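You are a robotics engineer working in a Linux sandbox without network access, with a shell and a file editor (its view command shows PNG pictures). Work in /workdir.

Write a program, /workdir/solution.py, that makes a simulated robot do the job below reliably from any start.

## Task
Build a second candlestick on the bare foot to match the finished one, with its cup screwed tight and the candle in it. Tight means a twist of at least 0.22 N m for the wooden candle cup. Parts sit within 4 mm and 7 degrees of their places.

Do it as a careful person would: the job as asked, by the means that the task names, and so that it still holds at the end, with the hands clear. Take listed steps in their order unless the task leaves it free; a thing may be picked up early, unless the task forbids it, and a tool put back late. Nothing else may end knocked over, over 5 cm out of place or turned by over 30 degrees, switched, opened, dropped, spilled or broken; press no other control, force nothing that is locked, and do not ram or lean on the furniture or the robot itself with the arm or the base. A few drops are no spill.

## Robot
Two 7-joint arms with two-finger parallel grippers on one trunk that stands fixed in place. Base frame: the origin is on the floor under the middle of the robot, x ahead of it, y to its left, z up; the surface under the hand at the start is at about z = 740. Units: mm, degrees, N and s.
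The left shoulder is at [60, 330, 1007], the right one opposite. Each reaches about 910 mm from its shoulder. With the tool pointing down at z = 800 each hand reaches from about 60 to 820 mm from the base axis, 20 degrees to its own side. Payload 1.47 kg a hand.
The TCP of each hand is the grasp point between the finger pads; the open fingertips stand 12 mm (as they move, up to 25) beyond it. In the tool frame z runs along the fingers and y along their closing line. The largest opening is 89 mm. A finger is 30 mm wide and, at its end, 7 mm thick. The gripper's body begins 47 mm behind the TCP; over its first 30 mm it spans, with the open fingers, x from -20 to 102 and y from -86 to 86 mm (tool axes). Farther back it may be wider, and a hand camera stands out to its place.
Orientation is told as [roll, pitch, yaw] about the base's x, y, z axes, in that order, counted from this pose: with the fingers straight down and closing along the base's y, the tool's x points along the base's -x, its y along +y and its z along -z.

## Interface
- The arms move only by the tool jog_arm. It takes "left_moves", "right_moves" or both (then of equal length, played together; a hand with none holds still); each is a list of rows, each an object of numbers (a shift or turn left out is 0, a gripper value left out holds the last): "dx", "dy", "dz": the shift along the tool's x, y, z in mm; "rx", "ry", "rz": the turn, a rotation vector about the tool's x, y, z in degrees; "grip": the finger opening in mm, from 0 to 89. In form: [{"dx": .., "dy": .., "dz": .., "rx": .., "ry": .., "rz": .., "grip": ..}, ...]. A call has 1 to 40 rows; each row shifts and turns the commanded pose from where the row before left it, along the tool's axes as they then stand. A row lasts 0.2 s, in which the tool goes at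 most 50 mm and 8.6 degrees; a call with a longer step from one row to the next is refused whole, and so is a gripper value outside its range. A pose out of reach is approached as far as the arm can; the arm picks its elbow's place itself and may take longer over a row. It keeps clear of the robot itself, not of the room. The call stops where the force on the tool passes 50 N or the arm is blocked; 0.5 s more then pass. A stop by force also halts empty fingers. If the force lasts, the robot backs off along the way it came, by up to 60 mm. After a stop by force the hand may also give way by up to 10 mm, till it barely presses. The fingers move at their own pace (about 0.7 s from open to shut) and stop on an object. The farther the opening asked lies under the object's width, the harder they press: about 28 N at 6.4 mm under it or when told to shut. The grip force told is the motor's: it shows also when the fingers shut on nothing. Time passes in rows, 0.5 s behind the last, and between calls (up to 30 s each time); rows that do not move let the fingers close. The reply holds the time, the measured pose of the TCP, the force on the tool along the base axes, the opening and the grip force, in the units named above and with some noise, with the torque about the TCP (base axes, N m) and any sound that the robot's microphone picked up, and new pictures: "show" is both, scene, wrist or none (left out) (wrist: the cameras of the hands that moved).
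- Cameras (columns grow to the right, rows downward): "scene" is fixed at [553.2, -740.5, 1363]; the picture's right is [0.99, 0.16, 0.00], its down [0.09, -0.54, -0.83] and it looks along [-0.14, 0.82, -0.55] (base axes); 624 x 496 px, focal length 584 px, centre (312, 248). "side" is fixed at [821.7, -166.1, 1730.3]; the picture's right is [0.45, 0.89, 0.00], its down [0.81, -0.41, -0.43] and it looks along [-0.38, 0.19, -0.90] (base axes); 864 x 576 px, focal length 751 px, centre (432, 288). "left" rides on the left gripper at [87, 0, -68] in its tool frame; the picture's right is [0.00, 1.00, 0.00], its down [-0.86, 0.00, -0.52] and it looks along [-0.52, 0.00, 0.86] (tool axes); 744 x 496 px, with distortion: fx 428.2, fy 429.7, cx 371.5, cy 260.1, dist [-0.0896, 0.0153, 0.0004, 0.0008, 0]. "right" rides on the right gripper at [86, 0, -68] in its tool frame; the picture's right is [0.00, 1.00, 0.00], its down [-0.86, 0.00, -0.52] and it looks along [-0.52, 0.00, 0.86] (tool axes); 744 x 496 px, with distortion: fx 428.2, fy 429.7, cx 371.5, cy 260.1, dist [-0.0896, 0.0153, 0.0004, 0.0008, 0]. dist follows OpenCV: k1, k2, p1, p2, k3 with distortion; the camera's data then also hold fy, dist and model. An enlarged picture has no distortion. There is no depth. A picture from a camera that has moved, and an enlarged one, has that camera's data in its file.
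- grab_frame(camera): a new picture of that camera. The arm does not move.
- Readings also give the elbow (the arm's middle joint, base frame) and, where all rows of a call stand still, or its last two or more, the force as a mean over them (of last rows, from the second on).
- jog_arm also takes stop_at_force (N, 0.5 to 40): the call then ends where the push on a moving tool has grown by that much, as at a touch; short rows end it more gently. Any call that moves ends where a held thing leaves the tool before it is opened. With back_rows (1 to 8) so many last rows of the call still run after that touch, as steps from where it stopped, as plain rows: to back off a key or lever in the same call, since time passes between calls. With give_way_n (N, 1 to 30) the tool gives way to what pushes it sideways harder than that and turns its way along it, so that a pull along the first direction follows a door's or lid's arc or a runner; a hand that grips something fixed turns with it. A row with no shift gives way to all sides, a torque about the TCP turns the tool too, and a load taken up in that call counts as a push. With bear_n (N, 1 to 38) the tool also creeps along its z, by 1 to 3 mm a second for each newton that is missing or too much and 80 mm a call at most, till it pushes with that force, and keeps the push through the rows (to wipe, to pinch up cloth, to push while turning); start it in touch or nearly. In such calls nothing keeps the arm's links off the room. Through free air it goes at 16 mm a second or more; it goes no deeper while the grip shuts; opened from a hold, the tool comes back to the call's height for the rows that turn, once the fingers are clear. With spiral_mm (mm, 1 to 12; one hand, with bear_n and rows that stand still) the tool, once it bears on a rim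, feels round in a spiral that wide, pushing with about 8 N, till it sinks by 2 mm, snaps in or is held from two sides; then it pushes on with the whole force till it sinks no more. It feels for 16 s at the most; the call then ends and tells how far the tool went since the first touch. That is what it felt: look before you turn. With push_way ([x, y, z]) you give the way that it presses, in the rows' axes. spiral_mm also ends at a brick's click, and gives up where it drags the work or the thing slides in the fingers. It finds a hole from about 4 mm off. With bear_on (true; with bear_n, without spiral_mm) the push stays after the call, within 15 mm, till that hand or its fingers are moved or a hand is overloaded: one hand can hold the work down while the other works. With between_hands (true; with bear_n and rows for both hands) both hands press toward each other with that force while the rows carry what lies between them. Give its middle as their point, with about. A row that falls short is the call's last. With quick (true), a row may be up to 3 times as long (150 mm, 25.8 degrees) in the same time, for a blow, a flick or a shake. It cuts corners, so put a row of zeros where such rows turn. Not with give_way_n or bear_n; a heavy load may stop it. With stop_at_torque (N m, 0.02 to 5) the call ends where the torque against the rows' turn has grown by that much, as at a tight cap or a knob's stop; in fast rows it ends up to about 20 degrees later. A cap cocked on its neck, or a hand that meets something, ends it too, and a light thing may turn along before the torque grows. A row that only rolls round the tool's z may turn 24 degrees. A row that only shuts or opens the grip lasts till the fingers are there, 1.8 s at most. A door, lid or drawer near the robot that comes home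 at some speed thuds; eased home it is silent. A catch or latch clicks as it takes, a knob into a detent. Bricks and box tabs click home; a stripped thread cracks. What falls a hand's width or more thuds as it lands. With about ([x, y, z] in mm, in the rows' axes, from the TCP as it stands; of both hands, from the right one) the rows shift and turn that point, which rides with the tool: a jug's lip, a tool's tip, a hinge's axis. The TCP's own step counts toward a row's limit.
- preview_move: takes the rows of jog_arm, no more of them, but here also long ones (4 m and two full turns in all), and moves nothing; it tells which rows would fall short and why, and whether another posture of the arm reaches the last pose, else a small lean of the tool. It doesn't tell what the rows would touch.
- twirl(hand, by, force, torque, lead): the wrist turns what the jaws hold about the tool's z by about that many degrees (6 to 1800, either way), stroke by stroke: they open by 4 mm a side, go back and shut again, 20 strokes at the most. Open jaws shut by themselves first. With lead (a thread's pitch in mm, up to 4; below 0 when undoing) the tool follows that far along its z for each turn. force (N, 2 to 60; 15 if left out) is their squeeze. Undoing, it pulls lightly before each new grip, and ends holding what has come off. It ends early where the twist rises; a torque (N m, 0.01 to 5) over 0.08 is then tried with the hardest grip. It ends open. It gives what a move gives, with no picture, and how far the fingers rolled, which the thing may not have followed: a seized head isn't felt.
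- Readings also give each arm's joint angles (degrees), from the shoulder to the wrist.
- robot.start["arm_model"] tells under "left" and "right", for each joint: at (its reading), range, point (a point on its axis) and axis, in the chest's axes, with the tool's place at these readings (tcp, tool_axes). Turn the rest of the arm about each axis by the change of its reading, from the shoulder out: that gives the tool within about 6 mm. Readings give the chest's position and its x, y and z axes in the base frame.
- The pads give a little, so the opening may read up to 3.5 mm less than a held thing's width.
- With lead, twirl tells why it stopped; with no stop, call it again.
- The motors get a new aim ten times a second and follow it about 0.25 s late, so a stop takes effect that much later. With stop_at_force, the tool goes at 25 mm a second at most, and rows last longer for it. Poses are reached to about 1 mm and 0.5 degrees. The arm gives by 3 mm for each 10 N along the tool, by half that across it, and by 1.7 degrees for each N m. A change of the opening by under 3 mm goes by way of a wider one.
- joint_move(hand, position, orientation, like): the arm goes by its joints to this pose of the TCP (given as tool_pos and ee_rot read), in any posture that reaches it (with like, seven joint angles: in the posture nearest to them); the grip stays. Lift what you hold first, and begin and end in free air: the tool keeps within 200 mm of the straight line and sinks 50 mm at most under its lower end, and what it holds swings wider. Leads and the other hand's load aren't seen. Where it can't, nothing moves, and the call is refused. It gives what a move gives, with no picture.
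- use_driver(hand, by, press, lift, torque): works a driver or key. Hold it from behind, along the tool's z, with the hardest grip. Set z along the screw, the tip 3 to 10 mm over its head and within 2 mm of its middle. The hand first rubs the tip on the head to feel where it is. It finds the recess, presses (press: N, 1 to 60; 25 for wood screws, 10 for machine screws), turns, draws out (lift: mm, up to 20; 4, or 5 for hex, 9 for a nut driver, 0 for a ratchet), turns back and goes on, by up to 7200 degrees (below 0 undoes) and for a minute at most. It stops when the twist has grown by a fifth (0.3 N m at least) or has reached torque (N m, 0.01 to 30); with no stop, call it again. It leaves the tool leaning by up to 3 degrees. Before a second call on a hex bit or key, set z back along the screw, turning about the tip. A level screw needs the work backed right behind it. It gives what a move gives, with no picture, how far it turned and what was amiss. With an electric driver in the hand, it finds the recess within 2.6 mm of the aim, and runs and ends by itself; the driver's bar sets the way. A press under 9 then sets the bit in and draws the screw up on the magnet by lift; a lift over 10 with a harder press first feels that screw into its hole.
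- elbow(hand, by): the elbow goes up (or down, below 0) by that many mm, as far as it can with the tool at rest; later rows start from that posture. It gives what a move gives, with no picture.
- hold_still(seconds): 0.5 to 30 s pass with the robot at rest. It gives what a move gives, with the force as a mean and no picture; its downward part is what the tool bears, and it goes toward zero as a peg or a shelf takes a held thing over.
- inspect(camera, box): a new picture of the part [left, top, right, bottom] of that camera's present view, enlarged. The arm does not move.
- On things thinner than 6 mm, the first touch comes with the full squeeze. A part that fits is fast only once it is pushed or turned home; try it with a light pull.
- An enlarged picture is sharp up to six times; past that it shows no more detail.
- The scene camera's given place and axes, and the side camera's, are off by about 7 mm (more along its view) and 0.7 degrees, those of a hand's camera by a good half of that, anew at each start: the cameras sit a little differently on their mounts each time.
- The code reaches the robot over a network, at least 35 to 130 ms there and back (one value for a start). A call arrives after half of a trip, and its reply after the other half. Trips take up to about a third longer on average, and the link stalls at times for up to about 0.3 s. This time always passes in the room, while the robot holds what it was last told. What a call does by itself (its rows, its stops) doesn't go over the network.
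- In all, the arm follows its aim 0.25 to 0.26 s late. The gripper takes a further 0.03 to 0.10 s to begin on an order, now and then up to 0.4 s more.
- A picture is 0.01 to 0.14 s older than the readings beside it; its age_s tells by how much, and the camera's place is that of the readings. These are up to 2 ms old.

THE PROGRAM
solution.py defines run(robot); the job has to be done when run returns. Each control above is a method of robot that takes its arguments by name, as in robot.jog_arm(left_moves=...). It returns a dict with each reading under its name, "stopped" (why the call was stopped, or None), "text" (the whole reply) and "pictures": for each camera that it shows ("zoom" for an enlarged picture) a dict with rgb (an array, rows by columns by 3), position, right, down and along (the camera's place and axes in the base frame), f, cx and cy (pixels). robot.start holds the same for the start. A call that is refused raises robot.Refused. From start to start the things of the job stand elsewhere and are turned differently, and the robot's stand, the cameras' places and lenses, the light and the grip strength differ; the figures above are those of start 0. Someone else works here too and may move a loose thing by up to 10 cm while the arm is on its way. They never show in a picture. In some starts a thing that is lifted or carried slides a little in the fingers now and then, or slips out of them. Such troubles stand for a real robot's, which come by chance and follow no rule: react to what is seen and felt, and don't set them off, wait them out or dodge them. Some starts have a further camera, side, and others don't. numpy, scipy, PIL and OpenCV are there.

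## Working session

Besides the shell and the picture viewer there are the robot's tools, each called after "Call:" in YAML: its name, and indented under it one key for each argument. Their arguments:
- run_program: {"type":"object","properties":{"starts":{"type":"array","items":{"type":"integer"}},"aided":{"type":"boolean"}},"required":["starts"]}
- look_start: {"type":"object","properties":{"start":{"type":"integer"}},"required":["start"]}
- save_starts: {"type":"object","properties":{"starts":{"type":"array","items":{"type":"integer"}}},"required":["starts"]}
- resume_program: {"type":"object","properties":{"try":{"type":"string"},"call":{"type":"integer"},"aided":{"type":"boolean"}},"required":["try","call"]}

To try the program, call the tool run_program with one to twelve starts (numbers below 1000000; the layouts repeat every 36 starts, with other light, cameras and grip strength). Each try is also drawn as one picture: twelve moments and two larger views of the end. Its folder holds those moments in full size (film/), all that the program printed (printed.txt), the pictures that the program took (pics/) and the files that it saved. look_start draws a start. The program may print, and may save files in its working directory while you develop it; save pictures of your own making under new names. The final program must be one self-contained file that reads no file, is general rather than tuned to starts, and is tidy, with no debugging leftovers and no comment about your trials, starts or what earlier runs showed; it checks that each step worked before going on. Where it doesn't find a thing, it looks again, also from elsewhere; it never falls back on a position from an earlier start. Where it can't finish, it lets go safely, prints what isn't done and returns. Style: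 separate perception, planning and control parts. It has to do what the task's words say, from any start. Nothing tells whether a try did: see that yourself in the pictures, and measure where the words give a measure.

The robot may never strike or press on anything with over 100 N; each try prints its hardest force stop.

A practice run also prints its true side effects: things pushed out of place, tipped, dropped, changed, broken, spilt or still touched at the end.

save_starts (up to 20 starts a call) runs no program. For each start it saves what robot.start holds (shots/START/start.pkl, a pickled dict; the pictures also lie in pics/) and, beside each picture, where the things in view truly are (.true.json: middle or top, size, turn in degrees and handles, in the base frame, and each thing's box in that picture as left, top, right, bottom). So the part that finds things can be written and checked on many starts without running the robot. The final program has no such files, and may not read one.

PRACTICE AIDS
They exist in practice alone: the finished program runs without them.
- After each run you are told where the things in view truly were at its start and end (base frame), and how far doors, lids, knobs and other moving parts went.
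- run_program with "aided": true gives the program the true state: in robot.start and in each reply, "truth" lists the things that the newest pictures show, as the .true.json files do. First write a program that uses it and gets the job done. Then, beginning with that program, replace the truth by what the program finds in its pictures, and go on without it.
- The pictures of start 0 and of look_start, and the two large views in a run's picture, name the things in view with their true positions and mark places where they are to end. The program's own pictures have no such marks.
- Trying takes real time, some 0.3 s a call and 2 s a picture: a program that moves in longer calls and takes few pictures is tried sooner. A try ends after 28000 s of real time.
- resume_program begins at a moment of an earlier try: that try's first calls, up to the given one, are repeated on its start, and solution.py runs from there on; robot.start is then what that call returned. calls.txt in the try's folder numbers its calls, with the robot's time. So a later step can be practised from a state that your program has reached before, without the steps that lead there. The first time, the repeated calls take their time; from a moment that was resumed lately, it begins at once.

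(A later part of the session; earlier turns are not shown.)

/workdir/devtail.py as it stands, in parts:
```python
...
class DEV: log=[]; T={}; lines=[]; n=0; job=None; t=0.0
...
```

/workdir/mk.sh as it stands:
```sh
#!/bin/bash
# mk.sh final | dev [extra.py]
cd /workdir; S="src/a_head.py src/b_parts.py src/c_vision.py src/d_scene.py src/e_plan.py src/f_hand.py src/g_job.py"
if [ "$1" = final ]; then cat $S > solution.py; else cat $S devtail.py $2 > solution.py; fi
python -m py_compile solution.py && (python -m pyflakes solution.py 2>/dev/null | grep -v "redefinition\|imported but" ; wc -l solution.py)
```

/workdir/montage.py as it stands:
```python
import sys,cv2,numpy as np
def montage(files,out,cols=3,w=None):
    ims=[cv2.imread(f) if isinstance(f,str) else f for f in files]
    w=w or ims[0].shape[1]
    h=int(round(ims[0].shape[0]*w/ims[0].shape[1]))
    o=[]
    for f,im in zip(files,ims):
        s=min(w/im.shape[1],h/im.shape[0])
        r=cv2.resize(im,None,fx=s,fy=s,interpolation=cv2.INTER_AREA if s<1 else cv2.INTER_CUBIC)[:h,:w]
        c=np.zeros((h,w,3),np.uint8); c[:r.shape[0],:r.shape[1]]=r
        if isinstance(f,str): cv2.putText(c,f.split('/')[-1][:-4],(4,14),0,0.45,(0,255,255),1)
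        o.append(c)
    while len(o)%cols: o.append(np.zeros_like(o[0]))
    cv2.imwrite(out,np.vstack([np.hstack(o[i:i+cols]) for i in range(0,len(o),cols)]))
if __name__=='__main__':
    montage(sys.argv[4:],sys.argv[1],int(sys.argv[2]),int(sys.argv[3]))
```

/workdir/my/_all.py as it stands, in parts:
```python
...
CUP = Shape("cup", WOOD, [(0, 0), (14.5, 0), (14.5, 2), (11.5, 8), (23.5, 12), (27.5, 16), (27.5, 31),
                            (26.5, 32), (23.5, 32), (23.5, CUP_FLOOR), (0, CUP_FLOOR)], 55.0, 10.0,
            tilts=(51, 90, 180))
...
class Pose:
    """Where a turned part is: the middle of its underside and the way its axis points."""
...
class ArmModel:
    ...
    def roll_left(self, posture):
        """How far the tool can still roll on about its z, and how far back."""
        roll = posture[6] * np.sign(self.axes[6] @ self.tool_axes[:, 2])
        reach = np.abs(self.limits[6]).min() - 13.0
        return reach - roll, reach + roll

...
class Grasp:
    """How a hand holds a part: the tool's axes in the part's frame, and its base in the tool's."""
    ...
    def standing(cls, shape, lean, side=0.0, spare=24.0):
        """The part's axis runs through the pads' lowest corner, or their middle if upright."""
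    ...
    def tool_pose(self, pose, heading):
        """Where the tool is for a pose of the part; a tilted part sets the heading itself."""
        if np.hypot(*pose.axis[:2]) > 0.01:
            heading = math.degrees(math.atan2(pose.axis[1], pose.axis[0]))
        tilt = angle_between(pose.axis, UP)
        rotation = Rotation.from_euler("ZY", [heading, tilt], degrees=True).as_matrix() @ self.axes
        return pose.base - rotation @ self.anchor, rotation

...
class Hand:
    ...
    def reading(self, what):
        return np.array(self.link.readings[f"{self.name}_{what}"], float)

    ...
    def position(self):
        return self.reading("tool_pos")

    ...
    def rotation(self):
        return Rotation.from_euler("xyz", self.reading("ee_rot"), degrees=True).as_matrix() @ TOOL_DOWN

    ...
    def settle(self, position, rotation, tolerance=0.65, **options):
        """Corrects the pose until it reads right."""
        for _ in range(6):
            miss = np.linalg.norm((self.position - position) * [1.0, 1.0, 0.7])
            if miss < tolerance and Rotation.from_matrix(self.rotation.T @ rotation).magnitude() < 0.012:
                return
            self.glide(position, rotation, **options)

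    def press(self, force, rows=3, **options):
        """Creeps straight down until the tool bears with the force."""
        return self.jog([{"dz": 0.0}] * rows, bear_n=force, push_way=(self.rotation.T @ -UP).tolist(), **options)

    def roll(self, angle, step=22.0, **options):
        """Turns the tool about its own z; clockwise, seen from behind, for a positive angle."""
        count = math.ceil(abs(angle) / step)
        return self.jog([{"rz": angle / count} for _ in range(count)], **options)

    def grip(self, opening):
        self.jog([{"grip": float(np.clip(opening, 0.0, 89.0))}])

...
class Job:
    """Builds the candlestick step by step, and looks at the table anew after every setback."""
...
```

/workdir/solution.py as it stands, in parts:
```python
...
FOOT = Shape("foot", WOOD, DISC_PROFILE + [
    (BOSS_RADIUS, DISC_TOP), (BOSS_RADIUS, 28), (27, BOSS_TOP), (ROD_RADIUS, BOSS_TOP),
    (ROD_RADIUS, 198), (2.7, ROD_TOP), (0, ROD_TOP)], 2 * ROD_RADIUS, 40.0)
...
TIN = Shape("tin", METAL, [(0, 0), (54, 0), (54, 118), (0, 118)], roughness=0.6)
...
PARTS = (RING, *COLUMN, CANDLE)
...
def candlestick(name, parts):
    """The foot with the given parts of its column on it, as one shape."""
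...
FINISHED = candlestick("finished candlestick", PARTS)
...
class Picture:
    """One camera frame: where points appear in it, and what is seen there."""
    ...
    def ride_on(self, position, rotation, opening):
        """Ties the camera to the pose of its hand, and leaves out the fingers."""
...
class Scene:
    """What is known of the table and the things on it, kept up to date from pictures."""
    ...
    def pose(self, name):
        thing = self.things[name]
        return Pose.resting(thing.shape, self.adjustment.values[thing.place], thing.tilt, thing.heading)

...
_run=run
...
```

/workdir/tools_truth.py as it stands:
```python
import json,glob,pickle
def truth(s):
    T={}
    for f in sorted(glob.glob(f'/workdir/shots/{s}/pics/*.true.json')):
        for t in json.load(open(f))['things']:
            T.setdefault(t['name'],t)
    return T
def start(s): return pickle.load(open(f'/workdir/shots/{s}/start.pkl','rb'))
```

```bash
cd /workdir && python - <<'EOF'
import pickle
st,L=pickle.load(open('runs/020_start0/log.pkl','rb'))
for n in (338,346,len(L)):
    c,k,r=L[n-1]
    print(n,c,[t for t in r.get('truth',[]) if 'cup' in t['name'] or 'foot' in t['name']])
print(L[341][2]['text'])
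print(L[117][2]['text'][:600])
for s in (0,1,3,5,29,31):
    st,L=pickle.load(open(f'runs/020_start{s}/log.pkl','rb')); out=[]
    for i,(c,k,r) in enumerate(L):
        T={t['name']:t for t in r.get('truth',[])}
        if 'wooden candle cup' in T and 'candlestick foot' in T and T['wooden candle cup']['centre'][2]<950 and T['wooden candle cup']['centre'][2]>900:
            out.append((i+1,T['wooden candle cup']['centre'][2],(T['candlestick foot']['yaw']-T['wooden candle cup']['yaw'])%360))
    print(s,out)
EOF
awk '/APPROACH bell/,/MOUNT bell/' runs/020_start31/trace.txt | grep -v "joint\|pic " | cut -c1-200; ls runs/020_start0/pics | tail -4
```

```text
338 grab_frame [{'name': 'candlestick foot', 'centre': [595.0, 71.0, 840.0], 'size': [120.0, 120.0, 200.0], 'yaw': 92.0, 'tilt': 0, 'foot_top_z': [740.0, 939.0]}, {'name': 'wooden candle cup', 'centre': [595.0, 71.0, 944.0], 'size': [55.0, 55.0, 32.0], 'yaw': -12.0, 'tilt': 0, 'foot_top_z': [928.0, 960.0]}]
346 grab_frame [{'name': 'candlestick foot', 'centre': [596.0, 72.0, 840.0], 'size': [120.0, 120.0, 200.0], 'yaw': 91.0, 'tilt': 0, 'foot_top_z': [740.0, 939.0]}, {'name': 'wooden candle cup', 'centre': [596.0, 72.0, 944.0], 'size': [55.0, 55.0, 32.0], 'yaw': -24.0, 'tilt': 0, 'foot_top_z': [928.0, 960.0]}]
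392 grab_frame [{'name': 'candlestick foot', 'centre': [596.0, 72.0, 840.0], 'size': [120.0, 120.0, 200.0], 'yaw': 91.0, 'tilt': 0, 'foot_top_z': [740.0, 939.0]}, {'name': 'wooden candle cup', 'centre': [596.0, 72.0, 944.0], 'size': [55.0, 55.0, 32.0], 'yaw': -29.0, 'tilt': 0, 'foot_top_z': [928.0, 960.0]}]
t: 525.5
left_tool_pos: [595.8, 71.7, 959.2]
left_ee_rot: [-0.2, -0.2, 54.9]
left_contact_force: [-0.4, 0.9, 0.4]
left_ft_torque: [0.05, -0.02, -0.17]
left_opening: 54.0
left_grip_force: 25.5
left_joint angles: [5.0, 26.8, 26.7, 85.5, -12.6, 70.4, -91.6]
left_elbow: [229.1, 293.5, 1247.9]
right_tool_pos: [323.7, -453.1, 1093.0]
right_ee_rot: [-0.1, -0.1, -84.8]
right_contact_force: [0.0, 0.1, -0.2]
right_ft_torque: [0.0, -0.01, 0.0]
right_opening: 58.7
right_grip_force: 0.1
right_joint angles: [-22.0, -36.0, -1.9, 128.1, -1.2, 88.0, -118.7]
right_elbow: [-61.2, -281.8, 1275.9]
left joints allow a turn about the tool's z of: [90.0, -280.0]
chest position: [-0.0, -0.1, 1006.8]
chest axes: [[1.0, 0.0, 0.0], [0.0, 1.0, 0.0], [0.0, 0.0, 1.0]]
stopped in row 8 (left hand): the torque grew by the amount asked; the commanded pose is now the measured one
t: 192.2
left_tool_pos: [592.0, 69.7, 884.7]
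left_ee_rot: [-0.2, -39.4, 30.3]
left_contact_force: [-0.3, 0.1, 0.3]
left_mean force: [0.25, 0.02, -0.04]
left_ft_torque: [-0.01, 0.02, 0.01]
left_opening: 54.0
left_grip_force: 27.4
left_joint angles: [36.9, 21.0, -1.5, 111.3, -55.1, 44.1, -74.2]
left_elbow: [182.4, 241.8, 1262.7]
right_tool_pos: [324.1, -453.1, 1093.4]
right_ee_rot: [0.1, 0.0, -85.0]
right_contact_force: [0.5, 0.3, 0.4]
right_mean force: [0.05, 0.11, 0.01]
right_ft_torque: [-0.01, 0.0, 0.0]
right_opening: 88.6
right_grip_force: 0.0
right_joint angles: [-22.2, -36.1, -1.9, 128.1, 
0 [(287, 949.0, 96.0), (288, 949.0, 96.0), (289, 948.0, 4.0), (290, 948.0, 4.0), (291, 948.0, 4.0), (292, 948.0, 4.0), (293, 948.0, 4.0), (294, 948.0, 4.0), (295, 948.0, 4.0), (296, 948.0, 4.0), (297, 948.0, 4.0), (298, 948.0, 4.0), (299, 948.0, 4.0), (300, 948.0, 4.0), (301, 948.0, 4.0), (302, 948.0, 4.0), (303, 948.0, 4.0), (304, 948.0, 4.0), (305, 948.0, 4.0), (306, 948.0, 4.0), (307, 948.0, 4.0), (308, 948.0, 4.0), (309, 948.0, 4.0), (310, 948.0, 4.0), (311, 948.0, 4.0), (312, 948.0, 4.0), (313, 947.0, 326.0), (314, 947.0, 326.0), (315, 947.0, 326.0), (316, 947.0, 326.0), (317, 947.0, 326.0), (318, 947.0, 326.0), (319, 947.0, 326.0), (320, 946.0, 276.0), (321, 946.0, 276.0), (322, 946.0, 276.0), (323, 946.0, 276.0), (324, 946.0, 276.0), (325, 946.0, 276.0), (326, 946.0, 276.0), (327, 945.0, 226.0), (328, 945.0, 226.0), (329, 945.0, 226.0), (330, 945.0, 226.0), (331, 945.0, 226.0), (332, 945.0, 226.0), (333, 945.0, 226.0), (334, 944.0, 104.0), (335, 944.0, 104.0), (336, 944.0, 104.0), (337, 944.0, 104.0), (338, 944.0, 104.0), (339, 944.0, 104.0), (340, 944.0, 104.0), (341, 944.0, 104.0), (342, 944.0, 115.0), (343, 944.0, 115.0), (344, 944.0, 115.0), (345, 944.0, 115.0), (346, 944.0, 115.0), (347, 944.0, 115.0), (348, 944.0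, 115.0), (349, 944.0, 115.0), (350, 944.0, 115.0), (351, 944.0, 120.0), (352, 944.0, 120.0), (353, 944.0, 120.0), (354, 944.0, 120.0), (355, 944.0, 120.0), (356, 944.0, 120.0), (357, 944.0, 120.0), (358, 944.0, 120.0), (359, 944.0, 120.0), (360, 944.0, 120.0), (361, 944.0, 120.0), (362, 944.0, 120.0), (363, 944.0, 120.0), (364, 944.0, 120.0), (365, 944.0, 120.0), (366, 944.0, 120.0), (367, 944.0, 120.0), (368, 944.0, 120.0), (369, 944.0, 120.0), (370, 944.0, 120.0), (371, 944.0, 120.0), (372, 944.0, 120.0), (373, 944.0, 120.0), (374, 944.0, 120.0), (375, 944.0, 120.0), (376, 944.0, 120.0), (377, 944.0, 120.0), (378, 944.0, 120.0), (379, 944.0, 120.0), (380, 944.0, 120.0), (381, 944.0, 120.0), (382, 944.0, 120.0), (383, 944.0, 120.0), (384, 944.0, 120.0), (385, 944.0, 120.0), (386, 944.0, 120.0), (387, 944.0, 120.0), (388, 944.0, 120.0), (389, 944.0, 120.0), (390, 944.0, 120.0), (391, 944.0, 120.0), (392, 944.0, 120.0)]
1 [(268, 925.0, 258.0), (274, 949.0, 213.0), (275, 949.0, 213.0), (276, 948.0, 11.0), (277, 948.0, 11.0), (278, 948.0, 11.0), (279, 948.0, 11.0), (280, 948.0, 11.0), (281, 948.0, 11.0), (282, 948.0, 11.0), (283, 948.0, 11.0), (284, 948.0, 11.0), (285, 948.0, 11.0), (286, 948.0, 11.0), (287, 948.0, 11.0), (288, 948.0, 11.0), (289, 948.0, 11.0), (290, 948.0, 11.0), (291, 948.0, 11.0), (292, 948.0, 11.0), (293, 948.0, 11.0), (294, 948.0, 11.0), (295, 947.0, 326.0), (296, 947.0, 326.0), (297, 947.0, 326.0), (298, 947.0, 326.0), (299, 947.0, 326.0), (300, 947.0, 326.0), (301, 947.0, 326.0), (302, 946.0, 274.0), (303, 946.0, 275.0), (304, 946.0, 275.0), (305, 946.0, 275.0), (306, 946.0, 275.0), (307, 946.0, 275.0), (308, 946.0, 275.0), (309, 945.0, 223.0), (310, 945.0, 223.0), (311, 945.0, 223.0), (312, 945.0, 223.0), (313, 945.0, 223.0), (314, 945.0, 223.0), (315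, 945.0, 223.0), (316, 944.0, 172.0), (317, 944.0, 172.0), (318, 944.0, 172.0), (319, 944.0, 172.0), (320, 944.0, 172.0), (321, 944.0, 172.0), (322, 944.0, 172.0), (323, 944.0, 212.0), (324, 944.0, 212.0), (325, 944.0, 212.0), (326, 944.0, 212.0), (327, 944.0, 212.0), (328, 944.0, 212.0), (329, 944.0, 230.0), (330, 944.0, 230.0), (331, 944.0, 230.0), (332, 944.0, 230.0), (333, 944.0, 230.0), (334, 944.0, 230.0), (335, 944.0, 230.0), (336, 944.0, 230.0), (337, 944.0, 230.0), (338, 944.0, 230.0), (339, 944.0, 230.0), (340, 944.0, 233.0), (341, 944.0, 233.0), (342, 944.0, 233.0), (343, 944.0, 233.0), (344, 944.0, 233.0), (345, 944.0, 233.0), (346, 944.0, 233.0), (347, 944.0, 233.0), (348, 944.0, 233.0), (349, 944.0, 233.0), (350, 944.0, 233.0), (351, 944.0, 233.0), (352, 944.0, 233.0), (353, 944.0, 233.0), (354, 944.0, 233.0), (355, 944.0, 233.0), (356, 944.0, 233.0), (357, 944.0, 233.0), (358, 944.0, 233.0), (359, 944.0, 233.0), (360, 944.0, 233.0), (361, 944.0, 233.0), (362, 944.0, 233.0), (363, 944.0, 233.0), (364, 944.0, 233.0), (365, 944.0, 233.0), (366, 944.0, 233.0), (367, 944.0, 233.0), (368, 944.0, 233.0), (369, 944.0, 233.0), (370, 944.0, 233.0), (371, 944.0, 233.0), (372, 944.0, 233.0), (373, 944.0, 233.0), (374, 944.0, 233.0), (375, 944.0, 233.0)]
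3 [(273, 917.0, 110.0), (284, 949.0, 110.0), (285, 949.0, 110.0), (286, 948.0, 292.0), (287, 948.0, 292.0), (288, 948.0, 292.0), (289, 948.0, 292.0), (290, 948.0, 292.0), (291, 948.0, 292.0), (292, 948.0, 292.0), (293, 948.0, 292.0), (294, 948.0, 292.0), (295, 948.0, 292.0), (296, 948.0, 292.0), (297, 948.0, 292.0), (298, 948.0, 292.0), (299, 948.0, 292.0), (300, 948.0, 292.0), (301, 948.0, 292.0), (302, 948.0, 292.0), (303, 948.0, 292.0), (304, 948.0, 292.0), (305, 948.0, 292.0), (306, 948.0, 292.0), (307, 948.0, 292.0), (308, 947.0, 253.0), (309, 947.0, 253.0), (310, 947.0, 253.0), (311, 947.0, 253.0), (312, 947.0, 253.0), (313, 947.0, 253.0), (314, 947.0, 253.0), (315, 947.0, 253.0), (316, 947.0, 253.0), (317, 946.0, 203.0), (318, 946.0, 203.0), (319, 946.0, 203.0), (320, 946.0, 203.0), (321, 946.0, 203.0), (322, 946.0, 203.0), (323, 946.0, 203.0), (324, 946.0, 203.0), (325, 946.0, 203.0), (326, 945.0, 151.0), (327, 945.0, 151.0), (328, 945.0, 151.0), (329, 945.0, 151.0), (330, 945.0, 151.0), (331, 945.0, 151.0), (332, 945.0, 151.0), (333, 945.0, 151.0), (334, 944.0, 101.0), (335, 944.0, 100.0), (336, 944.0, 100.0), (337, 944.0, 100.0), (338, 944.0, 100.0), (339, 944.0, 100.0), (340, 944.0, 100.0), (341, 944.0, 100.0), (342, 944.0, 100.0), (343, 944.0, 100.0), (344, 944.0, 116.0), (345, 944.0, 115.0), (346, 944.0, 115.0), (347, 944.0, 115.0), (348, 944.0, 115.0), (349, 944.0, 115.0), (350, 944.0, 128.0), (351, 944.0, 128.0), (352, 944.0, 128.0), (353, 944.0, 128.0), (354, 944.0, 128.0), (355, 944.0, 128.0), (356, 944.0, 129.0), (357, 944.0, 129.0), (358, 944.0, 129.0), (359, 944.0, 129.0), (360, 944.0, 129.0), (361, 944.0, 129.0), (362, 944.0, 129.0), (363, 944.0, 129.0), (364, 944.0, 129.0), (365, 944.0, 129.0), (366, 944.0, 129.0), (367, 944.0, 129.0), (368, 944.0,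 129.0), (369, 944.0, 129.0), (370, 944.0, 129.0), (371, 944.0, 129.0), (372, 944.0, 129.0), (373, 944.0, 129.0), (374, 944.0, 129.0), (375, 944.0, 129.0), (376, 944.0, 129.0), (377, 944.0, 129.0), (378, 944.0, 129.0), (379, 944.0, 129.0), (380, 944.0, 129.0), (381, 944.0, 129.0), (382, 944.0, 129.0), (383, 944.0, 129.0), (384, 944.0, 129.0), (385, 944.0, 129.0), (386, 944.0, 129.0), (387, 944.0, 129.0), (388, 944.0, 129.0), (389, 944.0, 129.0)]
5 [(467, 917.0, 184.0), (475, 949.0, 93.0), (476, 949.0, 93.0), (477, 948.0, 305.0), (478, 948.0, 305.0), (479, 948.0, 305.0), (480, 948.0, 305.0), (481, 948.0, 305.0), (482, 948.0, 305.0), (483, 948.0, 305.0), (484, 948.0, 305.0), (485, 948.0, 305.0), (486, 948.0, 305.0), (487, 948.0, 305.0), (488, 948.0, 305.0), (489, 948.0, 305.0), (490, 948.0, 305.0), (491, 948.0, 305.0), (492, 948.0, 305.0), (493, 948.0, 305.0), (494, 948.0, 305.0), (495, 947.0, 269.0), (496, 947.0, 269.0), (497, 947.0, 269.0), (498, 947.0, 269.0), (499, 947.0, 269.0), (500, 947.0, 269.0), (501, 947.0, 269.0), (502, 947.0, 269.0), (503, 946.0, 226.0), (504, 946.0, 226.0), (505, 946.0, 226.0), (506, 946.0, 226.0), (507, 946.0, 226.0), (508, 946.0, 226.0), (509, 946.0, 226.0), (510, 945.0, 183.0), (511, 945.0, 183.0), (512, 945.0, 183.0), (513, 945.0, 183.0), (514, 945.0, 183.0), (515, 945.0, 183.0), (516, 945.0, 183.0), (517, 944.0, 100.0), (518, 944.0, 100.0), (519, 944.0, 100.0), (520, 944.0, 100.0), (521, 944.0, 100.0), (522, 944.0, 100.0), (523, 944.0, 100.0), (524, 944.0, 111.0), (525, 944.0, 111.0), (526, 944.0, 111.0), (527, 944.0, 111.0), (528, 944.0, 111.0), (529, 944.0, 111.0), (530, 944.0, 111.0), (531, 944.0, 111.0), (532, 944.0, 113.0), (533, 944.0, 113.0), (534, 944.0, 113.0), (535, 944.0, 113.0), (536, 944.0, 113.0), (537, 944.0, 113.0), (538,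 944.0, 113.0), (539, 944.0, 113.0), (540, 944.0, 113.0), (541, 944.0, 113.0), (542, 944.0, 113.0), (543, 944.0, 113.0), (544, 944.0, 113.0), (545, 944.0, 113.0), (546, 944.0, 113.0), (547, 944.0, 113.0), (548, 944.0, 113.0), (549, 944.0, 113.0), (550, 944.0, 113.0), (551, 944.0, 113.0), (552, 944.0, 113.0), (553, 944.0, 113.0), (554, 944.0, 113.0), (555, 944.0, 113.0), (556, 944.0, 113.0), (557, 944.0, 113.0), (558, 944.0, 113.0), (559, 944.0, 113.0), (560, 944.0, 113.0), (561, 944.0, 113.0), (562, 944.0, 113.0), (563, 944.0, 113.0), (564, 944.0, 113.0), (565, 944.0, 113.0), (566, 944.0, 113.0), (567, 944.0, 113.0), (568, 944.0, 113.0), (569, 944.0, 113.0), (570, 944.0, 113.0)]
29 [(295, 919.0, 57.0), (303, 949.0, 36.0), (304, 949.0, 36.0), (305, 948.0, 243.0), (306, 948.0, 243.0), (307, 948.0, 243.0), (308, 948.0, 243.0), (309, 948.0, 243.0), (310, 948.0, 243.0), (311, 948.0, 243.0), (312, 948.0, 243.0), (313, 948.0, 243.0), (314, 948.0, 243.0), (315, 948.0, 243.0), (316, 948.0, 243.0), (317, 948.0, 243.0), (318, 948.0, 243.0), (319, 948.0, 243.0), (320, 948.0, 243.0), (321, 948.0, 243.0), (322, 948.0, 243.0), (323, 947.0, 203.0), (324, 947.0, 203.0), (325, 947.0, 203.0), (326, 947.0, 203.0), (327, 947.0, 203.0), (328, 947.0, 203.0), (329, 947.0, 203.0), (330, 947.0, 203.0), (331, 946.0, 151.0), (332, 946.0, 151.0), (333, 946.0, 151.0), (334, 946.0, 151.0), (335, 946.0, 151.0), (336, 946.0, 151.0), (337, 946.0, 151.0), (338, 946.0, 151.0), (339, 945.0, 95.0), (340, 945.0, 95.0), (341, 945.0, 95.0), (342, 945.0, 95.0), (343, 945.0, 95.0), (344, 945.0, 95.0), (345, 945.0, 95.0), (346, 945.0, 95.0), (347, 945.0, 95.0), (348, 945.0, 95.0), (349, 944.0, 39.0), (350, 944.0, 39.0), (351, 944.0, 39.0), (352, 944.0, 39.0), (353, 944.0, 39.0), (354, 944.0, 39.0), (355, 944.0, 39.0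), (356, 944.0, 39.0), (357, 944.0, 53.0), (358, 944.0, 53.0), (359, 944.0, 53.0), (360, 944.0, 53.0), (361, 944.0, 53.0), (362, 944.0, 53.0), (363, 944.0, 53.0), (364, 944.0, 53.0), (365, 944.0, 55.0), (366, 944.0, 56.0), (367, 944.0, 56.0), (368, 944.0, 56.0), (369, 944.0, 56.0), (370, 944.0, 56.0), (371, 944.0, 56.0), (372, 944.0, 56.0), (373, 944.0, 56.0), (374, 944.0, 56.0), (375, 944.0, 56.0), (376, 944.0, 56.0), (377, 944.0, 56.0), (378, 944.0, 56.0), (379, 944.0, 56.0), (380, 944.0, 56.0), (381, 944.0, 56.0), (382, 944.0, 56.0), (383, 944.0, 56.0), (384, 944.0, 56.0), (385, 944.0, 56.0), (386, 944.0, 56.0), (387, 944.0, 56.0), (388, 944.0, 56.0), (389, 944.0, 56.0), (390, 944.0, 56.0), (391, 944.0, 56.0), (392, 944.0, 56.0), (393, 944.0, 56.0), (394, 944.0, 56.0), (395, 944.0, 56.0), (396, 944.0, 56.0), (397, 944.0, 56.0), (398, 944.0, 56.0)]
31 [(263, 917.0, 217.0), (270, 949.0, 157.0), (271, 949.0, 157.0), (272, 948.0, 314.0), (273, 948.0, 315.0), (274, 948.0, 315.0), (275, 948.0, 315.0), (276, 948.0, 315.0), (277, 948.0, 315.0), (278, 948.0, 315.0), (279, 948.0, 315.0), (280, 948.0, 315.0), (281, 948.0, 315.0), (282, 948.0, 315.0), (283, 948.0, 315.0), (284, 948.0, 315.0), (285, 948.0, 315.0), (286, 948.0, 315.0), (287, 948.0, 315.0), (288, 948.0, 314.0), (289, 947.0, 267.0), (290, 947.0, 267.0), (291, 947.0, 267.0), (292, 947.0, 267.0), (293, 947.0, 267.0), (294, 947.0, 267.0), (295, 947.0, 267.0), (296, 947.0, 267.0), (297, 947.0, 267.0), (298, 946.0, 216.0), (299, 946.0, 216.0), (300, 946.0, 216.0), (301, 946.0, 216.0), (302, 946.0, 216.0), (303, 946.0, 216.0), (304, 946.0, 216.0), (305, 945.0, 165.0), (306, 945.0, 165.0), (307, 945.0, 165.0), (308, 945.0, 165.0), (309, 945.0, 165.0), (310, 945.0, 165.0), (311, 945.0, 165.0), (312, 944.0, 112.0), (313, 944.0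, 112.0), (314, 944.0, 112.0), (315, 944.0, 112.0), (316, 944.0, 112.0), (317, 944.0, 112.0), (318, 944.0, 112.0), (319, 944.0, 167.0), (320, 944.0, 167.0), (321, 944.0, 167.0), (322, 944.0, 167.0), (323, 944.0, 167.0), (324, 944.0, 167.0), (325, 944.0, 167.0), (326, 944.0, 167.0), (327, 944.0, 174.0), (328, 944.0, 174.0), (329, 944.0, 174.0), (330, 944.0, 174.0), (331, 944.0, 174.0), (332, 944.0, 174.0), (333, 944.0, 174.0), (334, 944.0, 177.0), (335, 944.0, 177.0), (336, 944.0, 177.0), (337, 944.0, 177.0), (338, 944.0, 177.0), (339, 944.0, 177.0), (340, 944.0, 177.0), (341, 944.0, 177.0), (342, 944.0, 177.0), (343, 944.0, 177.0), (344, 944.0, 177.0), (345, 944.0, 177.0), (346, 944.0, 177.0), (347, 944.0, 177.0), (348, 944.0, 177.0), (349, 944.0, 177.0), (350, 944.0, 177.0), (351, 944.0, 177.0), (352, 944.0, 177.0), (353, 944.0, 177.0), (354, 944.0, 177.0), (355, 944.0, 177.0), (356, 944.0, 177.0), (357, 944.0, 177.0), (358, 944.0, 177.0), (359, 944.0, 177.0), (360, 944.0, 177.0), (361, 944.0, 177.0), (362, 944.0, 177.0), (363, 944.0, 177.0), (364, 944.0, 177.0), (365, 944.0, 177.0), (366, 944.0, 177.0), (367, 944.0, 177.0), (368, 944.0, 177.0)]
  91  147.9 APPROACH bell right lean 40 heading 340.0 [536.   71.5 740. ] [ 50.6  28.7   0.  102.4 -54.2  48.4 -72.1]
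  96  157.4    r grip76  [ 324.4 -452.8 1093.3] op 76.1 F [ 0.5 -0.3  0.8] Tz 0.01 J7 -118.8  
 100  164.2    r jog3 {'stop_at_forc': 8.0} [529.7  74.3 811.8] op 76.1 F [-0.1 -1.3  0.2] Tz 0.03 J7 -65.9  
 102  165.3   FIT bell sup 0.69 vis 1.00 shift [-2.2  1.5  0.8] swing 0.0 expected [536.   71.5 750. ] seen [533.8  73.  750.8] true [536.0, 72.0, 750.0] tilt 0 yaw -135.0
 102  165.3   CONFIRM bell err [-0.4  0.2] true [536.0, 72.0, 750.0] tilt 0 yaw -135.0
 103  167.9    r jog2 {'stop_at_forc': 8.0} [532.5  73.8 768.3] op 76.1 F [ 0.9  0.5 -0.2] Tz 0.01 J7 -61.3  
 105  169.0   FIT bell sup 0.90 vis 1.00 shift [-0.1  0.4  0.3] swing 0.0 expected [535.6  72.2 750. ] seen [535.5  72.6 750.3] true [536.0, 72.0, 750.0] tilt 0 yaw -135.0
 105  169.0   CONFIRM bell err [-0.6  0.5] true [536.0, 72.0, 750.0] tilt 0 yaw -135.0
 106  170.9    r grip0  [532.3  73.8 768.4] op 51.7 F [-0.7 -0.5  0.5] Tz 0.02 J7 -61.4  
 107  172.6    r jog6  [532.7  73.5 867.5] op 51.7 F [ 0.5 -0.3 -0.3] Tz -0.02 J7 -71.6 lvl 99.1 
 107  172.6 MOUNT bell heading 320.0 [ 32.7  27.7   0.   83.1 -43.5  63.2 -89. ]
429_right.json
429_right.png
435_scene.json
435_scene.png
```

```bash
cd /workdir
cat > x_tight.py <<'EOF'
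def experiment(robot):
    robot.start.setdefault('pictures',{}); J=Job(robot); H=J.hands['left']
    def rel(): return (DEV.T['foot']['yaw']-DEV.T['cup']['yaw']-96+180)%360-180
    def regrip():
        H.grip(71); H.roll(-(H.model.roll_left(H.posture)[1]-60))
        heading=math.degrees(math.atan2(-H.rotation[1,0],-H.rotation[0,0]))
        H.settle(*Grasp.standing(CUP,0).tool_pose(Pose(np.r_[DEV.T['foot']['centre'][:2],930.]),heading)); H.grip(0)
    def series(f,step,n):
        regrip(); H.press(f,bear_on=True); out=[]
        for i in range(n):
            H.roll(step,3.0,bear_n=f,bear_on=True); t=J.link.readings['text']
            out.append(f"{H.reading('ft_torque')[2]:.2f}@{rel():.0f}/{DEV.T['foot']['yaw']:.0f}"+(' '+t[t.index('heard'):][:20] if 'heard' in t else ''))
        print('bear',f,'step',step,*out,'z %.0f Fz %.0f'%(H.position[2],H.reading('contact_force')[2]))
    series(12,3,8); series(12,-3,6); series(8,3,9); series(6,3,5); series(16,3,6); series(22,4,4); series(22,4,4); series(28,6,3); series(28,6,3); series(16,-3,7); series(16,3,7)
    H.grip(71)
EOF
./mk.sh dev x_tight.py; sed -n 333,336p runs/020_start0/calls.txt
```

```text
1808 solution.py
333 512.0 s jog_arm
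334 515.3 s jog_arm
335 516.3 s jog_arm
336 517.1 s jog_arm
```

Call:
resume_program:
  try: "020_start0"
  call: 335
  aided: true

```text
start 0: the program ran to its end; ended at 661 s after 137 calls; force stops 0; side effects: none; picture: runs/021_start0/film.png
truly, at the start (base frame, mm): candlestick foot middle [596.0, 72.0, 840.0], turned 93.0 degrees; boxwood ring middle [798.0, 161.0, 748.0], turned -39.0 degrees; turned bell middle [426.0, -200.0, 750.0], turned -64.0 degrees; long twist middle [387.0, 185.0, 771.0], turned 81.0 degrees; wooden bead middle [508.0, 250.0, 753.0], turned -7.0 degrees; short twist middle [576.0, -104.0, 759.0], turned -95.0 degrees; wooden collar middle [470.0, 105.0, 746.0], turned 114.0 degrees; small pillar candle middle [728.0, -6.0, 777.0], turned 127.0 degrees; wooden candle cup middle [595.0, 188.0, 756.0], turned -14.0 degrees
truly, at the end (base frame, mm): candlestick foot middle [618.0, 72.0, 840.0], turned 80.0 degrees; boxwood ring middle [618.0, 71.0, 762.0], turned -90.0 degrees; turned bell middle [617.0, 72.0, 780.0], turned -37.0 degrees; long twist middle [618.0, 72.0, 821.0], turned 47.0 degrees; wooden bead middle [617.0, 72.0, 865.0], turned -40.0 degrees; short twist middle [618.0, 72.0, 897.0], turned -93.0 degrees; wooden collar middle [617.0, 72.0, 922.0], turned 91.0 degrees; small pillar candle middle [728.0, -6.0, 777.0], turned 127.0 degrees; wooden candle cup middle [618.0, 72.0, 944.0], turned -55.0 degrees; finished candlestick middle [848.0, 0.0, 881.0], turned -90.0 degrees
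bear 12 step 3 0.37@20/103 0.39@21/102 0.33@24/102 0.46@27/102 0.52@28/101 0.49@31/101 0.58@33/101 0.63@35/100 z 961 Fz 12
bear 12 step -3 -0.08@35/103 -0.35@35/105 -0.30@33/106 -0.31@32/108 -0.49@29/108 -0.47@26/108 z 963 Fz 12
bear 8 step 3 0.50@28/108 0.45@28/108 0.35@28/108 0.22@29/108 0.29@29/108 0.44@29/108 0.54@32/108 0.50@33/107 0.39@34/105 z 960 Fz 7
bear 6 step 3 0.44@35/104 0.44@36/102 0.40@36/99 0.52@36/97 0.37@37/95 z 962 Fz 6
bear 16 step 3 0.18@37/93 0.36@36/90 0.39@37/90 0.42@38/90 0.29@38/90 0.31@38/90 z 959 Fz 14
bear 22 step 4 0.43@37/88 0.44@38/87 0.34@38/87 0.26@38/87 z 955 Fz 18
bear 22 step 4 0.48@38/86 0.41@38/85 0.35@38/85 0.34@38/85 z 953 Fz 19
bear 28 step 6 0.20@39/84 0.45@39/82 0.32@38/81 z 942 Fz 20
bear 28 step 6 0.07@39/82 0.44@38/78 0.27@39/78 z 937 Fz 18
bear 16 step -3 -0.11@38/80 -0.27@39/82 -0.10@38/82 -0.09@38/82 -0.16@38/82 -0.37@39/83 -0.51@38/84 z 954 Fz 13
bear 16 step 3 0.12@38/83 -0.01@38/83 0.20@39/83 0.50@38/81 0.61@39/81 0.61@38/80 0.59@39/80 z 956 Fz 14
END t 661.4 calls 137 cpu 0 left ['put the ring on', 'put the bell on', 'put the long twist on', 'put the bead on', 'put the short twist on', 'put the collar on', 'put the cup on', 'put the candle on', 'screw the cup tight']
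```

```bash
cd /workdir
cat > replay.py <<'EOF'
"""python replay.py RUN... : replays a run offline with its own solution.py; saves snapshots of fits and surveys"""
import sys,glob,pickle,importlib.util,os,copy,cv2,numpy as np,io,contextlib
class Done(BaseException): pass
class Robot:
    class Refused(Exception): pass
    def __init__(s,run):
        s.start,s.log=pickle.load(open(f'/workdir/runs/{run}/log.pkl','rb')); s.i=0
        s.files=[f for f in sorted(glob.glob(f'/workdir/runs/{run}/pics/*.png'),key=lambda f:int(os.path.basename(f).split('_')[0])) if '/000_' not in f]; s.k=0
    def __getattr__(s,name):
        def call(**a):
            if s.i>=len(s.log): raise Done
            c,k,r=s.log[s.i]; s.i+=1; assert c==name,(s.i,c,name)
            r=copy.deepcopy(r)
            for cam,d in r.get('pictures',{}).items():
                d['file']=s.files[s.k]; s.k+=1; assert cam in d['file']; d['rgb']=cv2.imread(d['file'])[...,::-1].copy()
            return r
        return call
def work(run):
    spec=importlib.util.spec_from_file_location('sol',f'/workdir/runs/{run}/solution.py'); M=importlib.util.module_from_spec(spec); sys.modules['sol']=M; spec.loader.exec_module(M)
    R=Robot(run); out=[]; surveys=[]
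    look=M.Job.look
    def look2(j,cam):
        p=look(j,cam); d=j.link.readings['pictures'][cam]; H=j.hands.get(cam)
        p.info=dict(cam=cam,data={k:v for k,v in d.items() if k!='rgb'},hand=H and (H.position,H.rotation,H.opening),n=R.i); return p
    M.Job.look=look2
    fit=M.fit_outline
    def fit2(p,shape,pose,slides,swings=(),others=(),**k):
        f=fit(p,shape,pose,slides,swings,others,**k); J=M.DEV.job
        if not J.scene_is_stale:
            out.append(dict(p.info,caller=sys._getframe(1).f_code.co_name,shape=shape.name,built=[q.name for q in J.scene.built],pose=(pose.base,pose.axis),slides=slides,swings=swings,
              others=[(s.name,q.base,q.axis) for s,q in others],mounts=copy.deepcopy(p.mounts),truth=copy.deepcopy(M.DEV.T.get(shape.name)),fit=(f.pose.base,f.pose.axis,f.support)))
        return f
    M.fit_outline=fit2
    sv=M.Scene.survey
    def sv2(S,pics,wanted,held,*a):
        surveys.append(dict(pics=[p.info for p in pics],wanted=wanted and wanted.name,held=held and held.name,built=[q.name for q in S.built],mounts=copy.deepcopy(S.adjustment.mounts),truth=copy.deepcopy(M.DEV.T),
           things={n:(S.pose(n).base,S.pose(n).axis) for n in S.things},table=S.table))
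        return sv(S,pics,wanted,held,*a)
    M.Scene.survey=sv2
    try:
        with contextlib.redirect_stdout(io.StringIO()): M._run(R)
    except (Done,AssertionError) as e: print(run,'diverged',e)
    pickle.dump((out,surveys),open(f'/workdir/my/snap_{run}.pkl','wb')); print(run,len(out),len(surveys))
if __name__=='__main__':
    from multiprocessing import Pool
    Pool(2,maxtasksperchild=1).map(work,sys.argv[1:],1)
EOF
cat >> dev.py <<'EOF'
def snaps(run): return pickle.load(open(f'/workdir/my/snap_{run}.pkl','rb'))
def snap_picture(s,mounts=None):
    d=dict(s['data'],rgb=cv2.imread(s['data']['file'])[...,::-1].copy()); p=Picture(s['cam'],d,mounts or s['mounts'])
    if s['hand']: p.ride_on(*s['hand'])
    return p
BYNAME={p.name:p for p in (*PARTS,FOOT,FINISHED,TIN)}
def snap_shape(name,s): return candlestick('foot',[BYNAME[b] for b in s['built']]) if name=='foot' and s['built'] else BYNAME[name]
EOF
time OMP_NUM_THREADS=1 python replay.py 020_start{0,1,3,5,29,31}
```

```text
020_start0 55 1
020_start1 56 1
020_start3 56 1
020_start29 61 1
020_start5 59 4
020_start31 59 1
real	5m6.154s
user	8m52.805s
sys	0m4.580s
```

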